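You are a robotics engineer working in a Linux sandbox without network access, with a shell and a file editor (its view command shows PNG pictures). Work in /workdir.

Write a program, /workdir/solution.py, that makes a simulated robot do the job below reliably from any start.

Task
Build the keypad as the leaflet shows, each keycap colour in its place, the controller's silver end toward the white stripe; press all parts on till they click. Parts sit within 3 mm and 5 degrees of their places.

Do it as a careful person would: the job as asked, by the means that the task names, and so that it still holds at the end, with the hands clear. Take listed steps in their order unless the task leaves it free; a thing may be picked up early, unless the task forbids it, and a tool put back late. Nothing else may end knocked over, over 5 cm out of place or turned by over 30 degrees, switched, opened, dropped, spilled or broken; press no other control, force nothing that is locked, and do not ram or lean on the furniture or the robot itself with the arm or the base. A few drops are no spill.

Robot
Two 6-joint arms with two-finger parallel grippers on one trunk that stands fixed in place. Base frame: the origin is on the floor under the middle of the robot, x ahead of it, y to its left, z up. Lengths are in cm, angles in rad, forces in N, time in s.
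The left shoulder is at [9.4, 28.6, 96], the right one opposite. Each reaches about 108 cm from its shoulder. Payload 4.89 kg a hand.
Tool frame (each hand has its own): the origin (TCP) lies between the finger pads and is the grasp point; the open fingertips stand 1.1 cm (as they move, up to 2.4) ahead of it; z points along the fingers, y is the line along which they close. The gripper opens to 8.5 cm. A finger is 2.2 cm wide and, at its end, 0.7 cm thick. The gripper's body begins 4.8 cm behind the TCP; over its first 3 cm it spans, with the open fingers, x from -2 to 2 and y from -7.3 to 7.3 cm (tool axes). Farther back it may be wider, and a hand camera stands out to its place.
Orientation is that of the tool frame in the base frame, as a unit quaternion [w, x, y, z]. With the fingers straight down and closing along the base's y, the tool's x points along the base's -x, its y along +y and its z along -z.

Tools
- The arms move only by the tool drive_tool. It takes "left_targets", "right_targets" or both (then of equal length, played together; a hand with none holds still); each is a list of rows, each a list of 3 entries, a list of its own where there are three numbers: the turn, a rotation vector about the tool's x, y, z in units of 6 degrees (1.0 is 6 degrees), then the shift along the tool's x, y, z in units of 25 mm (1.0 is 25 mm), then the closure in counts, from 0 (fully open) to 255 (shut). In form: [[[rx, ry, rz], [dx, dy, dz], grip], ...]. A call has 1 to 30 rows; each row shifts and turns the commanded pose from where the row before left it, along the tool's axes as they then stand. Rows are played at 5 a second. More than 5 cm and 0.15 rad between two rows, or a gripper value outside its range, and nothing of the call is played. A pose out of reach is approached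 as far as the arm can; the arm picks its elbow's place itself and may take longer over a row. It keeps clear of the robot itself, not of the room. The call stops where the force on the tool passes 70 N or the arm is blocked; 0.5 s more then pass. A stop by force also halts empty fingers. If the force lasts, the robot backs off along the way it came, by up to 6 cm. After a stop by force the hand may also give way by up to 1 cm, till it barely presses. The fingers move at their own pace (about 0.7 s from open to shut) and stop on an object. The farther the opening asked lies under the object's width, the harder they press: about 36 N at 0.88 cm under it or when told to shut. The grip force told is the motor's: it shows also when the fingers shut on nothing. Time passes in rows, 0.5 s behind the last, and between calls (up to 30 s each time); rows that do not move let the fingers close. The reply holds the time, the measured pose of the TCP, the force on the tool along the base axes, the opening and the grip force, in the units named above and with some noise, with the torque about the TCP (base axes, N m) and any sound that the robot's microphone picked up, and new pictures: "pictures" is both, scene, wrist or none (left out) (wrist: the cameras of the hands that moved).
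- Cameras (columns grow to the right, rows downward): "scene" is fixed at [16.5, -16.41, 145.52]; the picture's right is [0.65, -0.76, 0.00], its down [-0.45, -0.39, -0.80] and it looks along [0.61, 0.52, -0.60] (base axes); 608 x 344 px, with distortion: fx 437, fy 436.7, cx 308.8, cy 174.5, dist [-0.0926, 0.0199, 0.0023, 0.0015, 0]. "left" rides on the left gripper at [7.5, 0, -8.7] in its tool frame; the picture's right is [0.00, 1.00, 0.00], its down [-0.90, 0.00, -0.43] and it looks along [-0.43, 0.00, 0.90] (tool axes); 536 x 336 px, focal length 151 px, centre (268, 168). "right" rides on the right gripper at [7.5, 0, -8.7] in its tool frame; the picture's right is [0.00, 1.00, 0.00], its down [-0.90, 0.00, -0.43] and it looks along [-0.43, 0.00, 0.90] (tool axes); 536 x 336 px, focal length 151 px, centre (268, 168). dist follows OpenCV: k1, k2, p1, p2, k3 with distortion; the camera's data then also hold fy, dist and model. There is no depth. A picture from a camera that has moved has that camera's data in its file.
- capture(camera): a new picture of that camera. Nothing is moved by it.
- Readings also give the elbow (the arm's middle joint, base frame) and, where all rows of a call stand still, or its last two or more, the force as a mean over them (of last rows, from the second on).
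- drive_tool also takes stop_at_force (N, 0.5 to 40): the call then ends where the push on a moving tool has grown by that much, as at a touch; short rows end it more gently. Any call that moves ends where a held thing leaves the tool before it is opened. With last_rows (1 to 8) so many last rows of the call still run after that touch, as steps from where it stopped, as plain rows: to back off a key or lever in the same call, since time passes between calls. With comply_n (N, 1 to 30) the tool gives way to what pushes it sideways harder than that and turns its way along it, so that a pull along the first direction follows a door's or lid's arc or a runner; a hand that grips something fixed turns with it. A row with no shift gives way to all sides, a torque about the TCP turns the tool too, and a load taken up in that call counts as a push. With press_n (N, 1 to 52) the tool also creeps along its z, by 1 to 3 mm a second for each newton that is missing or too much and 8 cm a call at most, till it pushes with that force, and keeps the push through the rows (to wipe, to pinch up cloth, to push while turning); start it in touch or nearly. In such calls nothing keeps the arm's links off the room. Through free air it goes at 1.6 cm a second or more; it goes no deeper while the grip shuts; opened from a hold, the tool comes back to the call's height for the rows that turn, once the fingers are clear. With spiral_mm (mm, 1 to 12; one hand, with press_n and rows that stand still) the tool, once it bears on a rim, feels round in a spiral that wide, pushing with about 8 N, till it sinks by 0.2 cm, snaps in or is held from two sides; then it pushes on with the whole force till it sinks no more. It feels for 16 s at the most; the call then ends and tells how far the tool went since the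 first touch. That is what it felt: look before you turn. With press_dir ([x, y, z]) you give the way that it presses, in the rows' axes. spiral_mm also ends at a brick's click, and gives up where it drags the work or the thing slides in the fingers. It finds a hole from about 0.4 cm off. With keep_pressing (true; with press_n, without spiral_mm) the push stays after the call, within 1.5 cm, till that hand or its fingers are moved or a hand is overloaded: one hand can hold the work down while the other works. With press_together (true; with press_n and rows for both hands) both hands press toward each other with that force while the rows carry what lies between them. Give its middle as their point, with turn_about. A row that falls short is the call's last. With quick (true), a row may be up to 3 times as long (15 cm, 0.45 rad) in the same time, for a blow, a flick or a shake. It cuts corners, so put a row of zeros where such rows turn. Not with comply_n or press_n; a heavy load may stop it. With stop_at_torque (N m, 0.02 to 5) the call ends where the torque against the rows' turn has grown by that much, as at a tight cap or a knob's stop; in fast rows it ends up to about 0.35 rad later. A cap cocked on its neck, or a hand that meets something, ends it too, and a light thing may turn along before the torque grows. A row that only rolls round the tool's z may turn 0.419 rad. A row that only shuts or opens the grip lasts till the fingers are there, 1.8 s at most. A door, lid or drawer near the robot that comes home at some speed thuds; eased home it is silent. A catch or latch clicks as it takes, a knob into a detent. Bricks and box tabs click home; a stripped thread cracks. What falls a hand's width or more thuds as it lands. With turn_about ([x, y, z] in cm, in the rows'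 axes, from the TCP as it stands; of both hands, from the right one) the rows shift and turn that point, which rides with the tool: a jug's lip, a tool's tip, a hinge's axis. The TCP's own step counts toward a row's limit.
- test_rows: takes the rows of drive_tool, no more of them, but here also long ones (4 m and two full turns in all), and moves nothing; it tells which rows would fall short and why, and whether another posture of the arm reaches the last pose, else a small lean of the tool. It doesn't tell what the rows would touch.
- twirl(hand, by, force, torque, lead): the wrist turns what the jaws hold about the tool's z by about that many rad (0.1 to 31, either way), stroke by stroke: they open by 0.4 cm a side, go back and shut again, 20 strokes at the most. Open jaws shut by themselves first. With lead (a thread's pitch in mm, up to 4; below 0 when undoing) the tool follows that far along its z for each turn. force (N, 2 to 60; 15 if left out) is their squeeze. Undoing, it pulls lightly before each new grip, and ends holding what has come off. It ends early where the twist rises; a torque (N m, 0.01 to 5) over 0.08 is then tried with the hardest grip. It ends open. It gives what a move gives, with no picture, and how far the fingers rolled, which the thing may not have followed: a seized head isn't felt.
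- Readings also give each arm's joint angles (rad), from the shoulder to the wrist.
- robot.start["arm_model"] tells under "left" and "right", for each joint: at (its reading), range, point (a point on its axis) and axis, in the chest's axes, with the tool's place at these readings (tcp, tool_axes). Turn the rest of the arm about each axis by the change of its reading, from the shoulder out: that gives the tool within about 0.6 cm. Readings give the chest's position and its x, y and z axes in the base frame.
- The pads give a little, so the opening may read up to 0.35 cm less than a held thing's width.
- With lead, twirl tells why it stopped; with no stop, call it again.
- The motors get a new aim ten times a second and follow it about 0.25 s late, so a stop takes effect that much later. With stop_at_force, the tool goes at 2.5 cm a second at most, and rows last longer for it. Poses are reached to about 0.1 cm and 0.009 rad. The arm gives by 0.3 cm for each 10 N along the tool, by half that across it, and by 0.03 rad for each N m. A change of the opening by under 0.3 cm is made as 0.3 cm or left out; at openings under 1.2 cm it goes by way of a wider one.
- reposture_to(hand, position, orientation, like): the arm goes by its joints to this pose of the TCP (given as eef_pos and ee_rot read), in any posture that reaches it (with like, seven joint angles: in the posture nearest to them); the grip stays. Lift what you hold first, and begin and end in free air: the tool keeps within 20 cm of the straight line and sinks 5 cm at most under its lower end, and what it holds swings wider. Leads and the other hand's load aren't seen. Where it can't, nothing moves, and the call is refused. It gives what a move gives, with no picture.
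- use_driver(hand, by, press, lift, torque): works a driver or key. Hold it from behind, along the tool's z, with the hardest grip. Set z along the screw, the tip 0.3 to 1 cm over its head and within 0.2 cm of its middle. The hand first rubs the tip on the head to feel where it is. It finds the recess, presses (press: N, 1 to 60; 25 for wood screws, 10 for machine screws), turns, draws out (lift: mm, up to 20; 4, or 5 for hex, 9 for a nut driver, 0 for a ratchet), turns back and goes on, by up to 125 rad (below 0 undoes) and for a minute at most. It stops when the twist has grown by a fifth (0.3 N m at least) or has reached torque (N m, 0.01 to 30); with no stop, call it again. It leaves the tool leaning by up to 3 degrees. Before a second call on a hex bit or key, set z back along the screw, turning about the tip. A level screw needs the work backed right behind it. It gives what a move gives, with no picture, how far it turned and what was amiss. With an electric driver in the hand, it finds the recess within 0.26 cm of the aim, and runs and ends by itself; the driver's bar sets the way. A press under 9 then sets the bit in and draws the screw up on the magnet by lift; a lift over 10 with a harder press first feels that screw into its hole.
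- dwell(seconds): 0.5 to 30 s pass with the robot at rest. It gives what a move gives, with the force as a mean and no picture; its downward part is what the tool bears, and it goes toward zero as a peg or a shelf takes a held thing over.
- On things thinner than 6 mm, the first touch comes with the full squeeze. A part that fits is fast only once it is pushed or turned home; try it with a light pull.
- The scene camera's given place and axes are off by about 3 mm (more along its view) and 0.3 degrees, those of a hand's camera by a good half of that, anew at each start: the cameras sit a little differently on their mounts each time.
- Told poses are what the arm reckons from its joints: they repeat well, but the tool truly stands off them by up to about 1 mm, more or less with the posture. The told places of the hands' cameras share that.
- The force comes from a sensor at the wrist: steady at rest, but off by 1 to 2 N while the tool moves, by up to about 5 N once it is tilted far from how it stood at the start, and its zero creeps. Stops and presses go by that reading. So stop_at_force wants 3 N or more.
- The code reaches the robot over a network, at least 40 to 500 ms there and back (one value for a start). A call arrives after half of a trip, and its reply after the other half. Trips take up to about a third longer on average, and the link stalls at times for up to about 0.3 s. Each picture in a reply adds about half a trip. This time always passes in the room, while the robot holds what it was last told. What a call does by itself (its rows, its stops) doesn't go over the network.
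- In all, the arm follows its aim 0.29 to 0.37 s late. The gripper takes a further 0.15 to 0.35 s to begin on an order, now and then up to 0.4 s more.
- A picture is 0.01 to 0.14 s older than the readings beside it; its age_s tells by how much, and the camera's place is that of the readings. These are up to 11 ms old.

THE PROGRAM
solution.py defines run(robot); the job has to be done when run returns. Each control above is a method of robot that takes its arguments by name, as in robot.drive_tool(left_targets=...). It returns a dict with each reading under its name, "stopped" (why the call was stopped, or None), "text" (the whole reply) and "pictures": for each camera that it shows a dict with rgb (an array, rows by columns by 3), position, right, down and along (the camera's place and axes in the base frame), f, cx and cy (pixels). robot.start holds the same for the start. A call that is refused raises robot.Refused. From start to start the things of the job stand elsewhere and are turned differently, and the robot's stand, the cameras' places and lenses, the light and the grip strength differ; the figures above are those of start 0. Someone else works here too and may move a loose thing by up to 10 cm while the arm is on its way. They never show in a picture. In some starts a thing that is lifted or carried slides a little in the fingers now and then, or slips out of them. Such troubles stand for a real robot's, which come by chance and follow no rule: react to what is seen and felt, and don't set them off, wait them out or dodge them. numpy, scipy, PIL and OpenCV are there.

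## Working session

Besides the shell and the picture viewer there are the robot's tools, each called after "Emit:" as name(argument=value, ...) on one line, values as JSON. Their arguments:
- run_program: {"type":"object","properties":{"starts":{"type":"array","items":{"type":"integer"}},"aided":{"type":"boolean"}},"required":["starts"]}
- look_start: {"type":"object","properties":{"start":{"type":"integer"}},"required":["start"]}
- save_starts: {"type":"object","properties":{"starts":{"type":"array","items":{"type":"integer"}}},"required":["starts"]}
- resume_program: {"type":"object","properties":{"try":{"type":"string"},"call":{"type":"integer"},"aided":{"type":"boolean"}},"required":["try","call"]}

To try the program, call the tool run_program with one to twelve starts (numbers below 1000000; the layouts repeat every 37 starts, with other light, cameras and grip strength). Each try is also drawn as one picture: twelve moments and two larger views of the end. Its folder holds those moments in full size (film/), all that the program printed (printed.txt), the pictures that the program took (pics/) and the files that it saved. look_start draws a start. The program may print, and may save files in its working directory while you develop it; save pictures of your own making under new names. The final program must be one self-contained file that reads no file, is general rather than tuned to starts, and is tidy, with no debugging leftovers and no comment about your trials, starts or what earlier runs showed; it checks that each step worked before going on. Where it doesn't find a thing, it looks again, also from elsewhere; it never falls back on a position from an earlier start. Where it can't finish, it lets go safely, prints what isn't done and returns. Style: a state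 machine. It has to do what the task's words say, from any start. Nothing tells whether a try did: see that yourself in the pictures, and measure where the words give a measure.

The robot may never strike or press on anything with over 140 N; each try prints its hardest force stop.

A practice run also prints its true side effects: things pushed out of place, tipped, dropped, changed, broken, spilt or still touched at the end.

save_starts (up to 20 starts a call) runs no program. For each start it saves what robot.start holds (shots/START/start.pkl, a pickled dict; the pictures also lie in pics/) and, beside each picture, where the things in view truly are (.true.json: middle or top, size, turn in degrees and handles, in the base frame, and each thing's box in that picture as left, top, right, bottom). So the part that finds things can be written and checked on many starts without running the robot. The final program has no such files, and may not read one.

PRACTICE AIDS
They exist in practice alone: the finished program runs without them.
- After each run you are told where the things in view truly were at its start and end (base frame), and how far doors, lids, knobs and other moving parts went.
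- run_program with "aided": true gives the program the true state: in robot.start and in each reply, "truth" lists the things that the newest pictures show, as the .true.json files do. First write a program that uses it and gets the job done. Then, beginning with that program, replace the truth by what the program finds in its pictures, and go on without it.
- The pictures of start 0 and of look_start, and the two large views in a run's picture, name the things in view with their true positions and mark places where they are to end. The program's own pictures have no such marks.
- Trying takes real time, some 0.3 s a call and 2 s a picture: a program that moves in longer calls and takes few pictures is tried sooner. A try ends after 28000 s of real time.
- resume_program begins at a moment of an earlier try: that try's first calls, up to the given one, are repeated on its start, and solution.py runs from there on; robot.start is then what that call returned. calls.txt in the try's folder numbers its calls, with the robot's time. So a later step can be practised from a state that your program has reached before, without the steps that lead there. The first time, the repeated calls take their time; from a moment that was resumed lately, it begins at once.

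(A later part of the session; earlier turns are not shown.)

Emit:
run_program(starts=[0,1,2,3,4,5,6,7,8,9,10,36], aided=true)

```text
start 0: the program ran to its end; ended at 48 s after 38 calls; force stops 0; side effects: none; picture: runs/007_start0/film.png
truly, at the start (base frame, cm): keypad case middle [79.5, 36.2, 75.7], turned -90.0 degrees; controller board middle [77.4, 20.4, 74.6], turned 158.0 degrees; keypad screen middle [89.4, 31.6, 75.0], turned 60.0 degrees; key switch middle [86.6, 64.3, 74.9], turned 115.0 degrees; red keycap middle [76.6, 15.5, 74.6], turned -104.0 degrees; key switch middle [67.9, 60.3, 74.9], turned 37.0 degrees; orange keycap middle [70.6, 41.2, 74.6], turned -26.0 degrees; key switch middle [83.0, 54.7, 74.9], turned -157.0 degrees; yellow keycap middle [69.4, 22.1, 74.6], turned 139.0 degrees; key switch middle [89.2, 41.8, 74.9], turned 96.0 degrees; green keycap middle [64.6, 47.4, 74.6], turned -3.0 degrees; key switch middle [83.6, 59.2, 74.9], turned 4.0 degrees; white keycap middle [86.6, 17.3, 74.6], turned 176.0 degrees; key switch middle [83.8, 48.0, 74.9], turned -54.0 degrees; pink keycap middle [69.2, 36.8, 74.6], turned 26.0 degrees; key switch middle [71.1, 27.7, 74.9], turned 162.0 degrees
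truly, at the end (base frame, cm): keypad case middle [79.5, 36.2, 75.7], turned -90.0 degrees; controller board middle [77.4, 20.4, 74.6], turned 158.0 degrees; keypad screen middle [89.4, 31.6, 75.0], turned 60.0 degrees; key switch middle [86.6, 64.3, 74.9], turned 115.0 degrees; red keycap middle [76.6, 15.5, 74.6], turned -104.0 degrees; key switch middle [67.9, 60.3, 74.9], turned 37.0 degrees; orange keycap middle [70.6, 41.2, 74.6], turned -26.0 degrees; key switch middle [83.0, 54.7, 74.9], turned -157.0 degrees; yellow keycap middle [69.4, 22.1, 74.6], turned 139.0 degrees; key switch middle [89.2, 41.8, 74.9], turned 96.0 degrees; green keycap middle [64.6, 47.4, 74.6], turned -3.0 degrees; key switch middle [83.6, 59.2, 74.9], turned 4.0 degrees; key switch middle [83.8, 48.0, 74.9], turned -54.0 degrees; pink keycap middle [69.2, 36.8, 74.6], turned 26.0 degrees; key switch middle [71.1, 27.7, 74.9], turned 162.0 degrees; purple keycap middle [68.6, 32.8, 74.6], turned 21.0 degrees
[-0.03  0.05  0.  ] [-0.002  0.     0.   ] None t 4.0 F [-0.3, -0.1, 0.1] w 0.0 25.7
go [74 42 89] err [ 0.05 -0.08 -0.03] [0.004 0.    0.   ] None t 6.1 F [-0.8, -0.1, -0.5] w 0.0 25.5
go [74 20 89] err [0.07 0.06 0.02] [0.002 0.    0.   ] None t 8.3 F [-0.4, -0.5, -0.8] w 0.0 25.5
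go [89 22 89] err [-0.04 -0.03 -0.03] [-0.006  0.002  0.   ] None t 10.1 F [-0.4, 0.5, 0.2] w 0.0 25.9
go [90 42 89] err [-0.08  0.09  0.03] [ 0.002 -0.002 -0.002] None t 12.2 F [-0.8, -1.0, -0.6] w 0.0 25.6
go [89 62 89] err [-0.1   0.   -0.05] [0. 0. 0.] None t 14.2 F [-0.7, -0.6, 0.1] w 0.0 25.4
go [79.5 36.2 89. ] err [ 0.13 -0.06  0.09] [ 0.002 -0.002  0.   ] None t 16.6 F [-0.5, -0.6, 0.1] w 0.0 25.7
go [79.71 33.21 82.  ] err [ 0.018 -0.018  0.03 ] [-0.0016  0.0042  0.0014] None t 19.7 F [-0.4, -0.4, -0.1] w 0.0 26.0
go [82.5 36.2 82. ] err [-0.04  0.07  0.01] [-0.004  0.     0.004] None t 22.9 F [-0.2, -0.7, 0.2] w 0.0 25.8
go [79.71 39.19 82.  ] err [ 0.078 -0.082  0.05 ] [ 0.0014 -0.0015  0.0015] None t 26.2 F [0.2, 0.1, 0.1] w 0.0 25.6
go [79.5 36.2 85. ] err [-0.06  0.01  0.02] [ 0.002  0.    -0.004] None t 29.4 F [-0.5, 0.3, -0.8] w 3.21 0.0
go [77.4 20.4 84. ] err [ 0.01 -0.06 -0.06] [0.0063 0.0008 0.0037] None t 31.1 F [-0.8, -0.3, -0.3] w 3.21 0.1
go [77.4 20.4 80.5] err [-0.05  0.    0.03] [-0.0075  0.0035 -0.0045] None t 32.1 F [-1.0, -0.4, 0.0] w 3.21 0.1
go [77.4 20.4 84. ] err [ 0.02  0.04 -0.02] [ 0.0012 -0.0043  0.0037] None t 33.3 F [-0.7, -0.1, -0.4] w 3.21 0.1
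go [89.4 31.6 84. ] err [-0.02 -0.05  0.02] [-0.0009  0.0044 -0.0003] None t 34.9 F [-0.6, -0.1, -0.1] w 3.21 0.0
go [89.4 31.6 80.5] err [ 0.02  0.01 -0.09] [-0.001  -0.0039 -0.0003] None t 36.0 F [-0.3, 0.3, -0.1] w 3.21 0.1
go [89.4 31.6 84. ] err [0.02 0.03 0.02] [ 0.001   0.0039 -0.0003] None t 37.2 F [-0.6, -0.4, -0.7] w 3.21 0.0
go [86.6 64.3 84. ] err [-0.02 -0.06  0.07] [-0.0054 -0.0033 -0.0007] None t 39.6 F [-0.5, -0.8, 0.1] w 3.21 0.1
go [86.6 64.3 80.5] err [0.06 0.04 0.04] [ 0.0039  0.0009 -0.0007] None t 40.6 F [-0.3, 0.7, 0.2] w 3.21 0.1
go [86.6 64.3 84. ] err [-0.06 -0.07 -0.08] [ 0.0063 -0.0007 -0.0007] None t 41.9 F [-1.1, -0.5, -0.8] w 3.21 0.0
go [76.6 15.5 84. ] err [0.15 0.03 0.26] [-0.0015  0.0042  0.0018] None t 45.1 F [-0.2, -0.4, -0.4] w 3.21 0.1
go [76.6 15.5 80.5] err [ 0.04  0.02 -0.06] [ 0.0017 -0.0022  0.0018] None t 46.3 F [-0.6, -0.4, 0.2] w 3.21 0.0
go [76.6 15.5 84. ] err [-0.03 -0.08  0.06] [-0.0045 -0.0035  0.0018] None t 47.5 F [-0.4, 0.0, -0.7] w 3.21 0.0

start 1: the program ran to its end; ended at 58 s after 38 calls; force stops 0; side effects: none; picture: runs/007_start1/film.png
truly, at the start (base frame, cm): keypad case middle [72.1, 34.3, 75.7], turned -5.0 degrees; controller board middle [84.5, 25.7, 74.6], turned -119.0 degrees; keypad screen middle [88.2, 68.1, 75.0], turned -146.0 degrees; key switch middle [66.9, 66.5, 74.9], turned 81.0 degrees; red keycap middle [67.7, 13.0, 74.6], turned -167.0 degrees; key switch middle [73.1, 64.7, 74.9], turned 154.0 degrees; orange keycap middle [63.0, 43.1, 74.6], turned 65.0 degrees; key switch middle [88.4, 50.9, 74.9], turned 60.0 degrees; yellow keycap middle [85.4, 39.8, 74.6], turned 70.0 degrees; key switch middle [90.1, 43.4, 74.9], turned -3.0 degrees; green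 keycap middle [95.8, 38.6, 74.6], turned -174.0 degrees; key switch middle [84.5, 49.5, 74.9], turned -105.0 degrees; white keycap middle [89.6, 35.3, 74.6], turned 162.0 degrees; key switch middle [70.6, 22.6, 74.9], turned -179.0 degrees; pink keycap middle [64.1, 8.0, 74.6], turned -134.0 degrees; key switch middle [81.7, 62.8, 74.9], turned 127.0 degrees
truly, at the end (base frame, cm): keypad case middle [72.1, 34.3, 75.7], turned -5.0 degrees; controller board middle [84.5, 25.7, 74.6], turned -119.0 degrees; keypad screen middle [88.2, 68.1, 75.0], turned -146.0 degrees; key switch middle [66.9, 66.5, 74.9], turned 81.0 degrees; red keycap middle [67.7, 13.0, 74.6], turned -167.0 degrees; key switch middle [73.1, 64.7, 74.9], turned 154.0 degrees; orange keycap middle [63.0, 43.1, 74.6], turned 65.0 degrees; key switch middle [88.4, 50.9, 74.9], turned 60.0 degrees; yellow keycap middle [85.4, 39.8, 74.6], turned 70.0 degrees; key switch middle [90.1, 43.4, 74.9], turned -3.0 degrees; green keycap middle [95.8, 38.6, 74.6], turned -174.0 degrees; key switch middle [84.5, 49.5, 74.9], turned -105.0 degrees; white keycap middle [89.6, 35.3, 74.6], turned 162.0 degrees; key switch middle [70.6, 22.6, 74.9], turned -179.0 degrees; pink keycap middle [64.1, 8.0, 74.6], turned -134.0 degrees; key switch middle [81.7, 62.8, 74.9], turned 127.0 degrees
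4 64 89] err [ 0.18 -0.04  0.01] [ 0.002  0.    -0.006] None t 6.3 F [0.0, -0.2, -0.2] w 0.0 27.6
go [74 42 89] err [-0.01  0.   -0.01] [ 0.004  0.    -0.004] None t 8.5 F [-0.5, 0.4, -0.1] w 0.0 27.7
go [74 20 89] err [0.22 0.04 0.11] [-0.006 -0.002  0.006] None t 11.6 F [-0.1, 0.1, 0.1] w 0.0 27.3
go [89 22 89] err [-0.02  0.04 -0.02] [ 0.002  0.    -0.004] None t 13.5 F [-0.3, 0.2, -0.1] w 0.0 27.5
go [90 42 89] err [-0.09  0.06 -0.03] [-0.006  0.002  0.006] None t 15.7 F [-0.5, -0.2, 0.1] w 0.0 27.7
go [89 62 89] err [ 0.03 -0.19  0.16] [ 0.004 -0.004  0.004] None t 18.8 F [-0.2, -0.4, 0.0] w 0.0 27.5
go [72.1 34.3 89. ] err [-0.18  0.18 -0.03] [ 0.004  0.004 -0.004] None t 22.5 F [-0.2, -0.2, 0.3] w 0.0 27.8
go [72.31 31.31 82.  ] err [0.038 0.042 0.03 ] [ 0.0028  0.0001 -0.0015] None t 25.6 F [-0.2, 0.2, 0.3] w 0.0 27.5
go [75.1 34.3 82. ] err [ 0.07  0.   -0.02] [-0.002  0.002  0.   ] None t 29.0 F [-0.5, -0.5, 0.0] w 0.0 27.1
go [72.31 37.29 82.  ] err [-0.062  0.018 -0.01 ] [-0.0029 -0.0027 -0.0014] None t 32.4 F [0.0, -0.1, 0.1] w 0.0 27.5
go [72.1 34.3 85. ] err [ 0.04 -0.05 -0.05] [-0.004 -0.002  0.   ] None t 35.8 F [-0.5, -0.3, 0.4] w 3.2 0.0
go [84.5 25.7 84. ] err [-0.09 -0.04 -0.11] [0.0073 0.0043 0.0007] None t 37.4 F [-0.5, 0.0, 0.3] w 3.2 0.1
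go [84.5 25.7 80.5] err [0.06 0.03 0.06] [ 0.0009 -0.0044  0.0031] None t 38.5 F [-0.3, -0.3, 0.8] w 3.2 0.0
go [84.5 25.7 84. ] err [ 0.01  0.06 -0.05] [-0.0077  0.002  -0.0057] None t 39.9 F [-0.2, 0.1, -0.3] w 3.2 0.1
go [88.2 68.1 84. ] err [-0.17 -0.13  0.35] [ 0.0031 -0.0032 -0.0011] None t 43.6 F [-0.5, 0.2, 0.1] w 3.2 0.1
go [88.2 68.1 80.5] err [ 0.07 -0.01  0.09] [0.     0.     0.0033] None t 44.7 F [-0.4, -0.8, 0.6] w 3.2 0.1
go [88.2 68.1 84. ] err [-0.04  0.04 -0.15] [-0.0006  0.0019 -0.003 ] None t 46.0 F [-0.4, -0.1, -0.1] w 3.2 0.1
go [66.9 66.5 84. ] err [-0.02 -0.08  0.12] [ 0.0018 -0.0022  0.0049] None t 48.2 F [-0.2, 0.1, 0.4] w 3.2 0.1
go [66.9 66.5 80.5] err [ 0.03  0.07 -0.05] [-0.0014  0.0081 -0.0031] None t 49.5 F [-0.4, 0.2, 0.6] w 3.2 0.0
go [66.9 66.5 84. ] err [-0.04 -0.03 -0.01] [ 0.0014 -0.0081 -0.0031] None t 51.0 F [-0.2, -0.1, -0.2] w 3.2 0.0
go [67.7 13.  84. ] err [ 0.22 -0.06 -0.01] [-0.0002  0.002   0.0017] None t 54.4 F [-0.6, 0.2, 0.1] w 3.2 0.1
go [67.7 13.  80.5] err [0.05 0.   0.01] [0.     0.     0.0017] None t 55.6 F [-0.5, 0.1, 0.5] w 3.2 0.1
go [67.7 13.  84. ] err [-0.02  0.05 -0.1 ] [-0.0002  0.002   0.0017] None t 57.9 F [-0.6, 0.2, -0.1] w 3.2 0.0

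start 2: the program ran to its end; ended at 59 s after 38 calls; force stops 0; side effects: none; picture: runs/007_start2/film.png
truly, at the start (base frame, cm): keypad case middle [78.9, 36.0, 75.7], turned -89.0 degrees; controller board middle [90.7, 57.2, 74.6], turned 157.0 degrees; keypad screen middle [84.5, 67.1, 75.0], turned 122.0 degrees; key switch middle [85.2, 55.0, 74.9], turned 103.0 degrees; red keycap middle [95.9, 26.1, 74.6], turned 165.0 degrees; key switch middle [83.5, 48.6, 74.9], turned 107.0 degrees; orange keycap middle [64.4, 6.0, 74.6], turned 19.0 degrees; key switch middle [89.1, 47.8, 74.9], turned -17.0 degrees; yellow keycap middle [93.2, 44.4, 74.6], turned -75.0 degrees; key switch middle [67.2, 44.6, 74.9], turned -158.0 degrees; green keycap middle [80.1, 15.9, 74.6], turned 119.0 degrees; key switch middle [79.2, 22.8, 74.9], turned -75.0 degrees; white keycap middle [88.9, 14.1, 74.6], turned -64.0 degrees; key switch middle [94.5, 37.9, 74.9], turned 75.0 degrees; pink keycap middle [88.3, 27.9, 74.6], turned 67.0 degrees; key switch middle [65.0, 31.5, 74.9], turned -52.0 degrees
truly, at the end (base frame, cm): keypad case middle [78.9, 36.0, 75.7], turned -89.0 degrees; controller board middle [90.7, 57.2, 74.6], turned 157.0 degrees; keypad screen middle [84.5, 67.1, 75.0], turned 122.0 degrees; key switch middle [85.2, 55.0, 74.9], turned 103.0 degrees; red keycap middle [95.9, 26.1, 74.6], turned 165.0 degrees; key switch middle [83.5, 48.6, 74.9], turned 107.0 degrees; orange keycap middle [64.4, 6.0, 74.6], turned 19.0 degrees; key switch middle [89.1, 47.8, 74.9], turned -17.0 degrees; yellow keycap middle [93.2, 44.4, 74.6], turned -75.0 degrees; key switch middle [67.2, 44.6, 74.9], turned -158.0 degrees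; green keycap middle [80.1, 15.9, 74.6], turned 119.0 degrees; key switch middle [79.2, 22.8, 74.9], turned -75.0 degrees; white keycap middle [88.9, 14.1, 74.6], turned -64.0 degrees; key switch middle [94.5, 37.9, 74.9], turned 75.0 degrees; pink keycap middle [88.3, 27.9, 74.6], turned 67.0 degrees; key switch middle [65.0, 31.5, 74.9], turned -52.0 degrees
go [74 64 89] err [0.05 0.09 0.11] [-0.002  0.     0.   ] None t 4.7 F [0.5, 0.3, -0.1] w 0.0 24.1
go [74 42 89] err [-0.03 -0.01 -0.09] [ 0.004 -0.002  0.   ] None t 7.4 F [-0.1, 0.3, -0.8] w 0.0 23.9
go [74 20 89] err [ 0.   -0.06  0.04] [0.006 0.    0.   ] None t 10.1 F [0.4, 0.6, 0.0] w 0.0 23.7
go [89 22 89] err [-0.06  0.    0.05] [-0.008  0.002 -0.002] None t 12.5 F [0.1, -0.2, 0.1] w 0.0 23.9
go [90 42 89] err [ 0.04  0.01 -0.02] [-0.002 -0.006 -0.002] None t 15.4 F [0.6, -0.3, 0.0] w 0.0 23.9
go [89 62 89] err [-0.11 -0.02  0.07] [0.    0.002 0.006] None t 18.1 F [0.4, 0.4, -0.6] w 0.0 24.0
go [78.9 36.  89. ] err [ 0.    0.06 -0.07] [ 0.006  0.    -0.002] None t 21.2 F [0.7, 0.2, -0.4] w 0.0 23.7
go [79.11 33.01 82.  ] err [-0.082 -0.118 -0.03 ] [-0.0001  0.0028 -0.0015] None t 24.6 F [0.1, 0.6, -0.7] w 0.0 24.2
go [81.9 36.  82. ] err [0.03 0.03 0.03] [-0.002  0.002 -0.002] None t 28.5 F [-0.1, 0.1, -0.6] w 0.0 24.6
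go [79.11 38.99 82.  ] err [ 0.018 -0.042  0.02 ] [-0.0016 -0.0042  0.0058] None t 32.4 F [1.2, -0.6, -0.6] w 0.0 24.2
go [78.9 36.  85. ] err [-0.07  0.03 -0.1 ] [-0.006 -0.002 -0.006] None t 36.3 F [0.4, -0.1, -0.3] w 3.18 0.0
go [90.7 57.2 84. ] err [-0.05  0.07  0.1 ] [0.0024 0.0016 0.0027] None t 38.6 F [0.5, 0.6, -0.5] w 3.18 0.0
go [90.7 57.2 80.5] err [-0.05 -0.08  0.07] [ 0.0059 -0.0012  0.0027] None t 39.9 F [0.9, 0.1, -0.4] w 3.18 0.0
go [90.7 57.2 84. ] err [ 0.04  0.05 -0.02] [-0.0035  0.0028 -0.0055] None t 41.8 F [0.1, -0.3, -0.4] w 3.18 0.1
go [84.5 67.1 84. ] err [-0.01 -0.01 -0.02] [-0.0027 -0.0049  0.0028] None t 44.2 F [-0.1, 0.5, 0.2] w 3.18 0.0
go [84.5 67.1 80.5] err [0.   0.01 0.05] [0.0008 0.0044 0.0008] None t 45.5 F [0.1, 0.3, 1.0] w 3.18 0.0
go [84.5 67.1 84. ] err [ 0.01  0.01 -0.03] [0.0038 0.0011 0.0008] None t 47.4 F [0.4, 0.0, -1.2] w 3.18 0.1
go [85.2 55.  84. ] err [-0.02 -0.02  0.  ] [ 0.0042 -0.0015 -0.0045] None t 49.1 F [0.6, -0.1, -0.4] w 3.18 0.0
go [85.2 55.  80.5] err [-0.02 -0.03  0.04] [-0.0064  0.0033  0.0057] None t 50.3 F [0.6, -0.2, -0.6] w 3.18 0.0
go [85.2 55.  84. ] err [-0.05 -0.03 -0.06] [ 0.0022 -0.0018 -0.0045] None t 52.2 F [0.4, -0.1, -0.8] w 3.18 0.2
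go [64.4  6.  84. ] err [0.06 0.04 0.02] [ 0.0046 -0.0033 -0.002 ] None t 55.7 F [0.2, 0.0, -0.5] w 3.18 0.1
go [64.4  6.  80.5] err [ 0.04 -0.02  0.03] [-0.0059 -0.001  -0.002 ] None t 57.0 F [0.3, -0.3, -0.4] w 3.18 0.1
go [64.4  6.  84. ] err [-0.02  0.    0.  ] [0.0039 0.0007 0.0059] None t 58.9 F [0.2, 0.2, -0.4] w 3.18 0.1

start 3: the program ran to its end; ended at 48 s after 34 calls; force stops 0; side effects: none; picture: runs/007_start3/film.png
truly, at the start (base frame, cm): keypad case middle [79.2, 35.2, 75.7], turned -87.0 degrees; controller board middle [89.6, 49.9, 74.6], turned 85.0 degrees; keypad screen middle [94.6, 33.7, 75.0], turned 149.0 degrees; key switch middle [94.9, 47.6, 74.9], turned 10.0 degrees; red keycap middle [88.8, 23.5, 74.6], turned 121.0 degrees; key switch middle [71.0, 37.3, 74.9], turned -3.0 degrees; orange keycap middle [67.5, 32.4, 74.6], turned 119.0 degrees; key switch middle [83.0, 45.2, 74.9], turned 8.0 degrees; yellow keycap middle [79.2, 23.4, 74.6], turned 36.0 degrees; key switch middle [94.7, 43.0, 74.9], turned -76.0 degrees; green keycap middle [64.4, 19.5, 74.6], turned 14.0 degrees; key switch middle [84.0, 24.3, 74.9], turned -23.0 degrees; white keycap middle [65.0, 51.9, 74.6], turned 144.0 degrees; key switch middle [76.5, 65.3, 74.9], turned 65.0 degrees; pink keycap middle [73.0, 17.6, 74.6], turned 41.0 degrees; key switch middle [63.6, 43.9, 74.9], turned 67.0 degrees
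truly, at the end (base frame, cm): keypad case middle [79.2, 35.2, 75.7], turned -87.0 degrees; controller board middle [89.6, 49.9, 74.6], turned 85.0 degrees; keypad screen middle [94.6, 33.7, 75.0], turned 149.0 degrees; key switch middle [94.9, 47.6, 74.9], turned 10.0 degrees; red keycap middle [88.8, 23.5, 74.6], turned 121.0 degrees; key switch middle [71.0, 37.3, 74.9], turned -3.0 degrees; orange keycap middle [67.5, 32.4, 74.6], turned 119.0 degrees; key switch middle [83.0, 45.2, 74.9], turned 8.0 degrees; yellow keycap middle [79.2, 23.4, 74.6], turned 36.0 degrees; key switch middle [94.7, 43.0, 74.9], turned -76.0 degrees; green keycap middle [64.4, 19.5, 74.6], turned 14.0 degrees; key switch middle [84.0, 24.3, 74.9], turned -23.0 degrees; white keycap middle [65.0, 51.9, 74.6], turned 144.0 degrees; key switch middle [76.5, 65.3, 74.9], turned 65.0 degrees; pink keycap middle [73.0, 17.6, 74.6], turned 41.0 degrees; key switch middle [63.6, 43.9, 74.9], turned 67.0 degrees
go [ 70  42 102] err [-0.09  0.05  0.07] [0.    0.002 0.   ] None t 2.6 F [0.3, 0.1, -0.4] w 0.0 26.7
go [74 64 89] err [ 0.05 -0.09 -0.02] [0.    0.002 0.   ] None t 5.8 F [0.3, 0.1, 0.3] w 0.0 27.1
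go [74 42 89] err [0.   0.05 0.  ] [0.    0.002 0.   ] None t 8.1 F [0.2, 0.1, 0.2] w 0.0 27.3
go [74 20 89] err [ 0.1  -0.04 -0.04] [-0.002 -0.006  0.   ] None t 10.3 F [0.1, 0.1, -0.1] w 0.0 27.4
go [89 22 89] err [-0.09  0.07 -0.02] [0.002 0.002 0.   ] None t 12.3 F [0.1, 0.4, -0.4] w 0.0 26.5
go [90 42 89] err [0.05 0.09 0.04] [-0.002  0.     0.   ] None t 14.4 F [-0.5, 0.7, 0.2] w 0.0 26.4
go [89 62 89] err [-0.02 -0.1   0.03] [ 0.    -0.002  0.   ] None t 16.5 F [0.5, 0.5, 0.7] w 0.0 27.4
go [79.2 35.2 89. ] err [ 0.    0.15 -0.09] [0.002 0.    0.   ] None t 19.9 F [0.2, -0.2, 0.3] w 0.0 26.4
go [79.41 32.21 82.  ] err [ 0.048 -0.038 -0.01 ] [-0.0014 -0.0015  0.0014] None t 22.9 F [0.4, 0.2, 0.3] w 0.0 26.9
go [82.2 35.2 82. ] err [-0.08 -0.04 -0.02] [-0.002  0.004  0.   ] None t 27.1 F [0.2, 0.0, -0.1] w 0.0 26.7
go [79.41 38.19 82.  ] err [-0.012 -0.012  0.01 ] [0.0001 0.0028 0.0015] None t 30.4 F [0.6, 0.1, -0.2] w 0.0 26.9
go [79.2 35.2 85. ] err [-0.01 -0.04 -0.02] [ 0.    -0.002  0.002] None t 33.7 F [0.3, 0.3, 0.2] w 3.18 0.1
go [89.6 49.9 84. ] err [0.03 0.04 0.03] [ 0.0061  0.0017 -0.0028] None t 35.5 F [-0.1, 0.7, 0.0] w 3.18 0.0
go [89.6 49.9 80.5] err [ 0.04 -0.08  0.07] [-0.0062 -0.0037 -0.0008] None t 36.5 F [0.5, 0.1, -0.1] w 3.18 0.0
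go [89.6 49.9 84. ] err [-0.04  0.    0.01] [ 0.008  -0.0003 -0.0008] None t 38.0 F [0.4, 0.3, 0.2] w 3.18 0.1
go [88.8 23.5 84. ] err [ 0.1  -0.02  0.05] [-0.0033 -0.003   0.0018] None t 40.1 F [0.5, 0.3, -0.3] w 3.18 0.1
go [88.8 23.5 80.5] err [0.   0.01 0.11] [-0.0016  0.0058  0.0018] None t 41.1 F [0.8, 0.3, -0.2] w 3.18 0.1
go [88.8 23.5 84. ] err [-0.07  0.07 -0.17] [-0.0058 -0.0016  0.0018] None t 42.4 F [-0.4, 0.3, 0.6] w 3.18 0.1
go [71.  37.3 84. ] err [ 0.15 -0.05  0.13] [ 0.004   0.0019 -0.0016] None t 45.1 F [0.2, 0.1, 0.2] w 3.18 0.1
go [71.  37.3 80.5] err [-0.05  0.03 -0.05] [-0.0001 -0.002  -0.0016] None t 46.3 F [0.6, -0.1, 0.1] w 3.18 0.0
go [71.  37.3 84. ] err [0.03 0.01 0.03] [-0.0001 -0.004  -0.0016] None t 47.6 F [0.1, 0.3, 0.1] w 3.18 0.0

start 4: the program ran to its end; ended at 45 s after 38 calls; force stops 0; side effects: none; picture: runs/007_start4/film.png
truly, at the start (base frame, cm): keypad case middle [86.3, 36.0, 75.7], turned 177.0 degrees; controller board middle [94.7, 22.9, 74.6], turned 90.0 degrees; keypad screen middle [86.6, 64.9, 75.0], turned -23.0 degrees; key switch middle [72.1, 63.5, 74.8], turned 122.0 degrees; red keycap middle [75.7, 33.6, 74.6], turned 153.0 degrees; key switch middle [62.8, 65.0, 74.9], turned 81.0 degrees; orange keycap middle [84.4, 25.8, 74.6], turned 178.0 degrees; key switch middle [81.1, 50.1, 74.9], turned 158.0 degrees; yellow keycap middle [89.0, 25.8, 74.6], turned -14.0 degrees; key switch middle [73.2, 29.3, 74.9], turned 112.0 degrees; green keycap middle [71.1, 14.3, 74.6], turned 48.0 degrees; key switch middle [69.1, 42.5, 74.9], turned -152.0 degrees; white keycap middle [76.1, 16.1, 74.6], turned 51.0 degrees; key switch middle [83.0, 56.6, 74.9], turned -13.0 degrees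; pink keycap middle [89.3, 12.5, 74.6], turned -125.0 degrees; key switch middle [63.5, 51.1, 74.9], turned 115.0 degrees
truly, at the end (base frame, cm): keypad case middle [86.3, 36.0, 75.7], turned 177.0 degrees; controller board middle [94.7, 22.9, 74.6], turned 90.0 degrees; keypad screen middle [86.6, 64.9, 75.0], turned -23.0 degrees; key switch middle [72.1, 63.5, 74.8], turned 122.0 degrees; red keycap middle [75.7, 33.6, 74.6], turned 153.0 degrees; key switch middle [62.8, 65.0, 74.9], turned 81.0 degrees; orange keycap middle [84.4, 25.8, 74.6], turned 178.0 degrees; key switch middle [81.1, 50.1, 74.9], turned 158.0 degrees; yellow keycap middle [89.0, 25.8, 74.6], turned -14.0 degrees; key switch middle [73.2, 29.3, 74.9], turned 112.0 degrees; green keycap middle [71.1, 14.3, 74.6], turned 48.0 degrees; key switch middle [69.1, 42.5, 74.9], turned -152.0 degrees; white keycap middle [76.1, 16.1, 74.6], turned 51.0 degrees; key switch middle [83.0, 56.6, 74.9], turned -13.0 degrees; pink keycap middle [89.3, 12.5, 74.6], turned -125.0 degrees; key switch middle [63.5, 51.1, 74.9], turned 115.0 degrees
20.1
go [74 64 89] err [0.01 0.07 0.04] [-0.002 -0.002  0.   ] None t 4.2 F [0.1, 0.1, 0.3] w 0.0 20.6
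go [74 42 89] err [-0.01 -0.03 -0.09] [0.004 0.006 0.   ] None t 6.0 F [-0.2, 0.4, -0.2] w 0.0 21.0
go [74 20 89] err [0.   0.15 0.11] [ 0.    -0.002  0.002] None t 8.6 F [-0.5, -0.2, -0.4] w 0.0 21.5
go [89 22 89] err [-0.03 -0.06 -0.05] [0. 0. 0.] None t 10.3 F [0.7, 0.3, -0.2] w 0.0 20.1
go [90 42 89] err [ 0.04  0.   -0.09] [-0.002 -0.002  0.   ] None t 12.0 F [0.4, -0.1, 0.0] w 0.0 20.4
go [89 62 89] err [ 0.09 -0.16  0.06] [-0.004 -0.002  0.   ] None t 14.6 F [0.2, 0.4, 0.0] w 0.0 20.6
go [86.3 36.  89. ] err [-0.11 -0.03 -0.08] [0.002 0.008 0.   ] None t 16.7 F [0.2, 0.1, 0.2] w 0.0 21.1
go [86.51 33.01 82.  ] err [ 0.068  0.032 -0.07 ] [ 0.      0.     -0.0043] None t 19.6 F [0.2, 0.3, 0.5] w 0.0 20.7
go [89.3 36.  82. ] err [-0.05  0.03  0.04] [ 0.    -0.002  0.002] None t 22.6 F [-0.2, -0.1, -0.3] w 0.0 20.8
go [86.51 38.99 82.  ] err [-0.002  0.078  0.02 ] [ 0.0014 -0.0015  0.0015] None t 25.6 F [0.5, 0.2, -0.3] w 0.0 21.1
go [86.3 36.  85. ] err [-0.01 -0.08  0.01] [ 0.    -0.002 -0.002] None t 28.5 F [0.2, 0.2, 0.0] w 3.19 0.0
go [86.6 64.9 84. ] err [-0.02  0.04  0.07] [-0.0059  0.0012  0.0008] None t 30.6 F [0.1, -0.3, 0.1] w 3.19 0.1
go [86.6 64.9 80.5] err [ 0.01 -0.01 -0.03] [0.0075 0.0066 0.0008] None t 31.6 F [0.0, 0.2, -0.3] w 3.19 0.1
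go [86.6 64.9 84. ] err [-0.03 -0.02 -0.1 ] [-0.0008 -0.0039  0.0008] None t 32.6 F [0.4, -0.6, -0.1] w 3.19 0.0
go [72.1 63.5 84. ] err [-0.05  0.    0.13] [ 0.0036 -0.0052  0.0028] None t 34.7 F [0.2, 0.4, 0.1] w 3.19 0.0
go [72.1 63.5 80.5] err [-0.02  0.    0.01] [-0.0036  0.0052  0.0008] None t 35.6 F [-0.1, 0.0, -0.4] w 3.19 0.0
go [72.1 63.5 84. ] err [ 0.03 -0.04 -0.05] [ 0.003  -0.0033 -0.0074] None t 36.5 F [0.3, 0.5, -0.9] w 3.19 0.1
go [75.7 33.6 84. ] err [0.09 0.04 0.08] [-0.001   0.0044  0.0031] None t 38.8 F [-0.1, 0.1, -0.1] w 3.19 0.0
go [75.7 33.6 80.5] err [-0.01  0.    0.06] [-0.0039  0.0009 -0.0032] None t 39.7 F [0.1, 0.2, -0.1] w 3.19 0.1
go [75.7 33.6 84. ] err [ 0.04  0.03 -0.03] [ 0.0034 -0.0029  0.0031] None t 40.6 F [-0.1, -0.1, 0.2] w 3.19 0.1
go [62.8 65.  84. ] err [-0.04  0.01 -0.03] [-0.0022 -0.0018 -0.0011] None t 43.1 F [-0.3, -0.2, 0.0] w 3.19 0.0
go [62.8 65.  80.5] err [-0.04 -0.05 -0.07] [-0.0018  0.0022 -0.0011] None t 44.0 F [0.1, 0.2, 0.0] w 3.19 0.1
go [62.8 65.  84. ] err [ 0.05 -0.06  0.01] [-0.002   0.0002 -0.0011] None t 44.9 F [-0.2, 0.0, 0.0] w 3.19 0.0

start 5: the program ran to its end; ended at 53 s after 38 calls; force stops 0; side effects: none; picture: runs/007_start5/film.png
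truly, at the start (base frame, cm): keypad case middle [80.7, 31.2, 75.7], turned 100.0 degrees; controller board middle [86.4, 54.5, 74.6], turned -167.0 degrees; keypad screen middle [66.0, 33.7, 75.0], turned 119.0 degrees; key switch middle [90.2, 42.0, 74.9], turned -83.0 degrees; red keycap middle [79.8, 17.9, 74.6], turned -14.0 degrees; key switch middle [86.0, 61.4, 74.9], turned 146.0 degrees; orange keycap middle [75.0, 43.1, 74.6], turned -13.0 degrees; key switch middle [64.1, 54.1, 74.9], turned -1.0 degrees; yellow keycap middle [66.1, 41.4, 74.6], turned 175.0 degrees; key switch middle [69.0, 67.7, 74.9], turned 128.0 degrees; green keycap middle [89.6, 28.9, 74.6], turned 1.0 degrees; key switch middle [71.1, 36.8, 74.9], turned -157.0 degrees; white keycap middle [88.6, 18.3, 74.6], turned -163.0 degrees; key switch middle [89.8, 49.9, 74.9], turned 146.0 degrees; pink keycap middle [98.4, 25.3, 74.6], turned 2.0 degrees; key switch middle [63.3, 63.5, 74.9], turned 87.0 degrees
truly, at the end (base frame, cm): keypad case middle [80.7, 31.2, 75.7], turned 100.0 degrees; controller board middle [86.4, 54.5, 74.6], turned -167.0 degrees; keypad screen middle [66.0, 33.7, 75.0], turned 119.0 degrees; key switch middle [90.2, 42.0, 74.9], turned -83.0 degrees; red keycap middle [79.8, 17.9, 74.6], turned -14.0 degrees; key switch middle [86.0, 61.4, 74.9], turned 146.0 degrees; orange keycap middle [75.0, 43.1, 74.6], turned -13.0 degrees; key switch middle [64.1, 54.1, 74.9], turned -1.0 degrees; yellow keycap middle [66.1, 41.4, 74.6], turned 175.0 degrees; key switch middle [69.0, 67.7, 74.9], turned 128.0 degrees; green keycap middle [89.6, 28.9, 74.6], turned 1.0 degrees; key switch middle [71.1, 36.8, 74.9], turned -157.0 degrees; white keycap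 middle [88.6, 18.3, 74.6], turned -163.0 degrees; key switch middle [89.8, 49.9, 74.9], turned 146.0 degrees; pink keycap middle [98.4, 25.3, 74.6], turned 2.0 degrees; key switch middle [63.3, 63.5, 74.9], turned 87.0 degrees
w 0.0 18.8
go [74 64 89] err [ 0.01 -0.09 -0.02] [0.    0.006 0.002] None t 6.0 F [-0.2, 0.4, -0.3] w 0.0 18.2
go [74 42 89] err [-0.11  0.08 -0.02] [-0.002 -0.002 -0.008] None t 9.1 F [-0.5, 0.7, -0.1] w 0.0 18.4
go [74 20 89] err [ 0.02  0.02 -0.06] [ 0.    -0.002  0.002] None t 11.2 F [-0.2, 0.4, 0.0] w 0.0 19.4
go [89 22 89] err [0.01 0.03 0.  ] [-0.002  0.004  0.002] None t 13.1 F [0.1, 0.5, -0.2] w 0.0 18.2
go [90 42 89] err [ 0.04 -0.15  0.05] [-0.002  0.002  0.002] None t 16.2 F [0.4, 0.1, 0.1] w 0.0 18.6
go [89 62 89] err [0.05 0.01 0.1 ] [ 0.004 -0.004  0.002] None t 18.3 F [0.5, -0.1, -1.0] w 0.0 18.7
go [80.7 31.2 89. ] err [-0.05  0.1  -0.03] [ 0.     0.    -0.006] None t 21.9 F [0.2, -0.1, 0.1] w 0.0 18.4
go [80.91 28.21 82.  ] err [-0.092  0.052  0.07 ] [0.0041 0.0044 0.0014] None t 24.9 F [0.0, 0.0, 0.0] w 0.0 18.6
go [83.7 31.2 82. ] err [ 0.04  0.03 -0.03] [-0.002  0.     0.004] None t 28.2 F [0.0, 0.5, 0.4] w 0.0 18.6
go [80.91 34.19 82.  ] err [-0.042 -0.062 -0.07 ] [-0.0001 -0.0028  0.0029] None t 31.5 F [0.7, 0.7, -0.1] w 0.0 18.6
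go [80.7 31.2 85. ] err [ 0.04 -0.03  0.05] [-0.002  0.    -0.008] None t 34.8 F [0.8, -0.2, -0.1] w 3.2 0.0
go [86.4 54.5 84. ] err [-0.14  0.07 -0.07] [0.     0.     0.0037] None t 36.8 F [0.1, -0.1, 0.3] w 3.2 0.1
go [86.4 54.5 80.5] err [ 0.05 -0.05  0.08] [ 0.0022 -0.0018  0.0037] None t 37.9 F [0.3, 0.1, -0.3] w 3.2 0.0
go [86.4 54.5 84. ] err [-0.05  0.1  -0.05] [ 0.0022 -0.0018 -0.0065] None t 39.2 F [-0.3, -0.4, 0.0] w 3.2 0.0
go [66.  33.7 84. ] err [ 0.03 -0.1   0.16] [-0.0024  0.0014  0.0032] None t 41.4 F [0.2, 0.0, 0.7] w 3.2 0.1
go [66.  33.7 80.5] err [0.03 0.04 0.01] [-0.0049  0.0029  0.0032] None t 42.5 F [0.1, 0.2, 0.0] w 3.2 0.2
go [66.  33.7 84. ] err [-0.05 -0.04  0.  ] [ 0.0029 -0.0034 -0.005 ] None t 43.8 F [-0.2, 0.5, 0.4] w 3.2 0.0
go [90.2 42.  84. ] err [ 0.03  0.   -0.08] [-0.0006  0.01    0.0039] None t 45.8 F [-0.1, -0.2, 0.0] w 3.2 0.0
go [90.2 42.  80.5] err [0.02 0.01 0.04] [ 0.0042 -0.0037 -0.0041] None t 46.9 F [0.4, -0.3, 1.0] w 3.2 0.0
go [90.2 42.  84. ] err [ 0.01 -0.03 -0.03] [-0.0016 -0.0061  0.0019] None t 48.3 F [0.1, 0.0, -0.4] w 3.2 0.0
go [79.8 17.9 84. ] err [-0.08  0.04  0.09] [ 0.0017 -0.0022 -0.0001] None t 50.4 F [0.5, -0.1, 0.1] w 3.2 0.0
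go [79.8 17.9 80.5] err [ 0.01 -0.02  0.  ] [-0.0015  0.0042  0.0018] None t 51.4 F [0.2, 0.7, 0.5] w 3.2 0.0
go [79.8 17.9 84. ] err [ 0.    0.   -0.05] [-0.0015  0.0042  0.0018] None t 52.8 F [0.1, 0.2, -0.3] w 3.2 0.1

start 6: the program ran to its end; ended at 53 s after 42 calls; force stops 0; side effects: none; picture: runs/007_start6/film.png
truly, at the start (base frame, cm): keypad case middle [79.7, 31.3, 75.7], turned -87.0 degrees; controller board middle [88.9, 29.0, 74.6], turned -108.0 degrees; keypad screen middle [91.8, 58.1, 75.0], turned -134.0 degrees; key switch middle [89.4, 48.4, 74.9], turned 125.0 degrees; red keycap middle [87.2, 16.3, 74.6], turned 57.0 degrees; key switch middle [66.3, 36.8, 74.9], turned 76.0 degrees; orange keycap middle [78.3, 18.3, 74.6], turned -123.0 degrees; key switch middle [61.0, 59.0, 74.9], turned 169.0 degrees; yellow keycap middle [71.2, 39.5, 74.6], turned -34.0 degrees; key switch middle [68.4, 54.7, 74.9], turned 79.0 degrees; green keycap middle [89.0, 24.0, 74.6], turned 42.0 degrees; key switch middle [92.5, 33.5, 74.9], turned -101.0 degrees; white keycap middle [93.7, 38.5, 74.6], turned 23.0 degrees; key switch middle [71.4, 46.4, 74.8], turned -114.0 degrees; pink keycap middle [94.2, 50.9, 74.6], turned 0.0 degrees; key switch middle [91.7, 18.0, 74.9], turned 107.0 degrees
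truly, at the end (base frame, cm): keypad case middle [79.7, 31.3, 75.7], turned -87.0 degrees; controller board middle [88.9, 29.0, 74.6], turned -108.0 degrees; keypad screen middle [91.8, 58.1, 75.0], turned -134.0 degrees; key switch middle [89.4, 48.4, 74.9], turned 125.0 degrees; red keycap middle [87.2, 16.3, 74.6], turned 57.0 degrees; key switch middle [66.3, 36.8, 74.9], turned 76.0 degrees; orange keycap middle [78.3, 18.3, 74.6], turned -123.0 degrees; key switch middle [61.0, 59.0, 74.9], turned 169.0 degrees; yellow keycap middle [71.2, 39.5, 74.6], turned -34.0 degrees; key switch middle [68.4, 54.7, 74.9], turned 79.0 degrees; green keycap middle [89.0, 24.0, 74.6], turned 42.0 degrees; key switch middle [92.5, 33.5, 74.9], turned -101.0 degrees; white keycap middle [93.7, 38.5, 74.6], turned 23.0 degrees; key switch middle [71.4, 46.4, 74.8], turned -114.0 degrees; pink keycap middle [94.2, 50.9, 74.6], turned 0.0 degrees; key switch middle [91.7, 18.0, 74.9], turned 107.0 degrees
rr [-0.06 -0.02  0.  ] [ 0.002  0.006 -0.004] None t 11.6 F [0.4, -0.1, 0.4] w 0.0 23.8
go [90 42 89] err [ 0.1  -0.17 -0.13] [-0.004 -0.004  0.004] None t 14.3 F [-0.6, 0.0, 0.5] w 0.0 23.4
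go [89 62 89] err [-0.02  0.   -0.06] [-0.002 -0.004 -0.006] None t 16.1 F [-0.3, -0.1, 0.3] w 0.0 23.5
go [79.7 31.3 89. ] err [0.09 0.08 0.03] [0.002 0.004 0.002] None t 19.5 F [0.2, 0.2, 0.2] w 0.0 23.7
go [79.91 28.31 82.  ] err [ 0.028 -0.088 -0.05 ] [0.0014 0.0015 0.0014] None t 22.4 F [-0.1, 0.3, 1.0] w 0.0 23.8
go [82.7 31.3 82. ] err [0.02 0.06 0.05] [-0.002  0.     0.002] None t 25.4 F [-0.1, -0.4, 0.0] w 0.0 23.5
go [79.91 34.29 82.  ] err [0.008 0.028 0.03 ] [0.     0.     0.0015] None t 28.5 F [-0.1, 0.0, 0.1] w 0.0 24.2
go [79.7 31.3 85. ] err [ 0.03 -0.04  0.01] [ 0.002 -0.002 -0.002] None t 31.5 F [-0.5, 0.2, 0.1] w 3.19 0.0
go [88.9 29.  84. ] err [-0.07  0.   -0.06] [0.0023 0.0017 0.0029] None t 33.0 F [-0.4, -0.1, 0.2] w 3.19 0.1
go [88.9 29.  80.5] err [ 0.07 -0.05  0.04] [ 0.0026  0.0036 -0.0033] None t 33.9 F [0.1, -0.1, 0.5] w 3.19 0.0
go [88.9 29.  84. ] err [-0.07  0.11 -0.06] [-0.0072 -0.007  -0.0033] None t 35.0 F [-0.5, -0.1, 0.0] w 3.19 0.1
go [91.8 58.1 84. ] err [-0.08  0.02  0.07] [0.0015 0.0037 0.0036] None t 37.2 F [-0.3, 0.0, 0.0] w 3.19 0.0
go [91.8 58.1 80.5] err [ 0.03 -0.02  0.1 ] [ 0.003  -0.0034 -0.0027] None t 38.2 F [0.0, 0.0, 1.0] w 3.19 0.0
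go [91.8 58.1 84. ] err [-0.01 -0.06 -0.03] [-0.0037  0.0015  0.001 ] None t 39.3 F [0.1, -0.1, 0.4] w 3.19 0.1
go [89.4 48.4 84. ] err [ 0.01  0.05 -0.06] [0.     0.     0.0004] None t 42.0 F [0.3, 0.4, 0.3] w 3.19 0.0
go [89.4 48.4 80.5] err [ 0.01 -0.04 -0.02] [-0.0006  0.0019 -0.0015] None t 43.0 F [-0.7, -0.2, 0.9] w 3.19 0.0
go [89.4 48.4 84. ] err [-0.03  0.02  0.01] [ 0.      0.     -0.0015] None t 44.0 F [-0.5, 0.1, 0.1] w 3.19 0.1
go [87.2 16.3 84. ] err [ 0.09 -0.04  0.01] [ 0.0019 -0.0006  0.0001] None t 46.5 F [-0.1, 0.4, 0.2] w 3.19 0.0
go [87.2 16.3 80.5] err [ 0.01  0.07 -0.01] [0.0006 0.0019 0.002 ] None t 47.5 F [-0.5, 0.0, -0.1] w 3.19 0.0
go [87.2 16.3 84. ] err [-0.05 -0.03 -0.05] [0.    0.    0.002] None t 48.5 F [-0.1, -0.1, 0.1] w 3.19 0.0
go [71.4 46.4 84. ] err [0.08 0.04 0.  ] [-0.0024 -0.0015 -0.0002] None t 51.0 F [-0.1, -0.2, 0.8] w 3.19 0.0
go [71.4 46.4 80.5] err [0.03 0.05 0.  ] [-0.0024 -0.0015 -0.0002] None t 51.9 F [-0.2, 0.0, 0.2] w 3.19 0.0
go [71.4 46.4 84. ] err [ 0.01 -0.04  0.  ] [ 0.0059 -0.0012 -0.0002] None t 52.9 F [-0.3, 0.0, 0.0] w 3.19 0.1

start 7: the program ran to its end; ended at 52 s after 38 calls; force stops 0; side effects: none; picture: runs/007_start7/film.png
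truly, at the start (base frame, cm): keypad case middle [87.3, 37.2, 75.7], turned -87.0 degrees; controller board middle [89.8, 55.5, 74.6], turned -120.0 degrees; keypad screen middle [88.9, 20.3, 75.0], turned 117.0 degrees; key switch middle [94.1, 56.7, 74.9], turned -110.0 degrees; red keycap middle [75.0, 38.2, 74.6], turned 105.0 degrees; key switch middle [96.4, 62.4, 74.9], turned 123.0 degrees; orange keycap middle [69.0, 10.7, 74.6], turned -100.0 degrees; key switch middle [96.7, 48.7, 74.9], turned -94.0 degrees; yellow keycap middle [69.1, 32.6, 74.6], turned -130.0 degrees; key switch middle [71.6, 58.1, 74.9], turned 112.0 degrees; green keycap middle [97.3, 33.7, 74.6], turned -42.0 degrees; key switch middle [70.5, 64.8, 74.9], turned -123.0 degrees; white keycap middle [68.9, 45.0, 74.6], turned 133.0 degrees; key switch middle [75.7, 43.1, 74.9], turned -27.0 degrees; pink keycap middle [79.0, 23.2, 74.6], turned 119.0 degrees; key switch middle [96.1, 39.6, 74.9], turned -82.0 degrees
truly, at the end (base frame, cm): keypad case middle [87.3, 37.2, 75.7], turned -87.0 degrees; controller board middle [89.8, 55.5, 74.6], turned -120.0 degrees; keypad screen middle [88.9, 20.3, 75.0], turned 117.0 degrees; key switch middle [94.1, 56.7, 74.9], turned -110.0 degrees; red keycap middle [75.0, 38.2, 74.6], turned 105.0 degrees; key switch middle [96.4, 62.4, 74.9], turned 123.0 degrees; orange keycap middle [69.0, 10.7, 74.6], turned -100.0 degrees; key switch middle [96.7, 48.7, 74.9], turned -94.0 degrees; yellow keycap middle [69.1, 32.6, 74.6], turned -130.0 degrees; key switch middle [71.6, 58.1, 74.9], turned 112.0 degrees; green keycap middle [97.3, 33.7, 74.6], turned -42.0 degrees; key switch middle [70.5, 64.8, 74.9], turned -123.0 degrees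; white keycap middle [68.9, 45.0, 74.6], turned 133.0 degrees; key switch middle [75.7, 43.1, 74.9], turned -27.0 degrees; pink keycap middle [79.0, 23.2, 74.6], turned 119.0 degrees; key switch middle [96.1, 39.6, 74.9], turned -82.0 degrees
   0.05] [ 0.002 -0.002  0.   ] None t 6.2 F [-0.6, -0.2, 0.0] w 0.0 20.8
go [74 42 89] err [-0.06  0.15 -0.15] [-0.002  0.002  0.   ] None t 9.1 F [-0.5, -0.4, -0.2] w 0.0 20.2
go [74 20 89] err [-0.03 -0.05 -0.01] [0.004 0.004 0.   ] None t 11.1 F [0.0, 0.0, 0.0] w 0.0 21.1
go [89 22 89] err [0.04 0.02 0.11] [-0.002  0.     0.   ] None t 12.9 F [-0.7, -0.2, -0.2] w 0.0 20.1
go [90 42 89] err [ 0.04 -0.2  -0.05] [-0.002 -0.002  0.   ] None t 15.8 F [-0.1, -0.1, -0.3] w 0.0 20.6
go [89 62 89] err [0.   0.09 0.09] [-0.004 -0.002  0.002] None t 17.8 F [0.3, -0.6, -0.2] w 0.0 20.5
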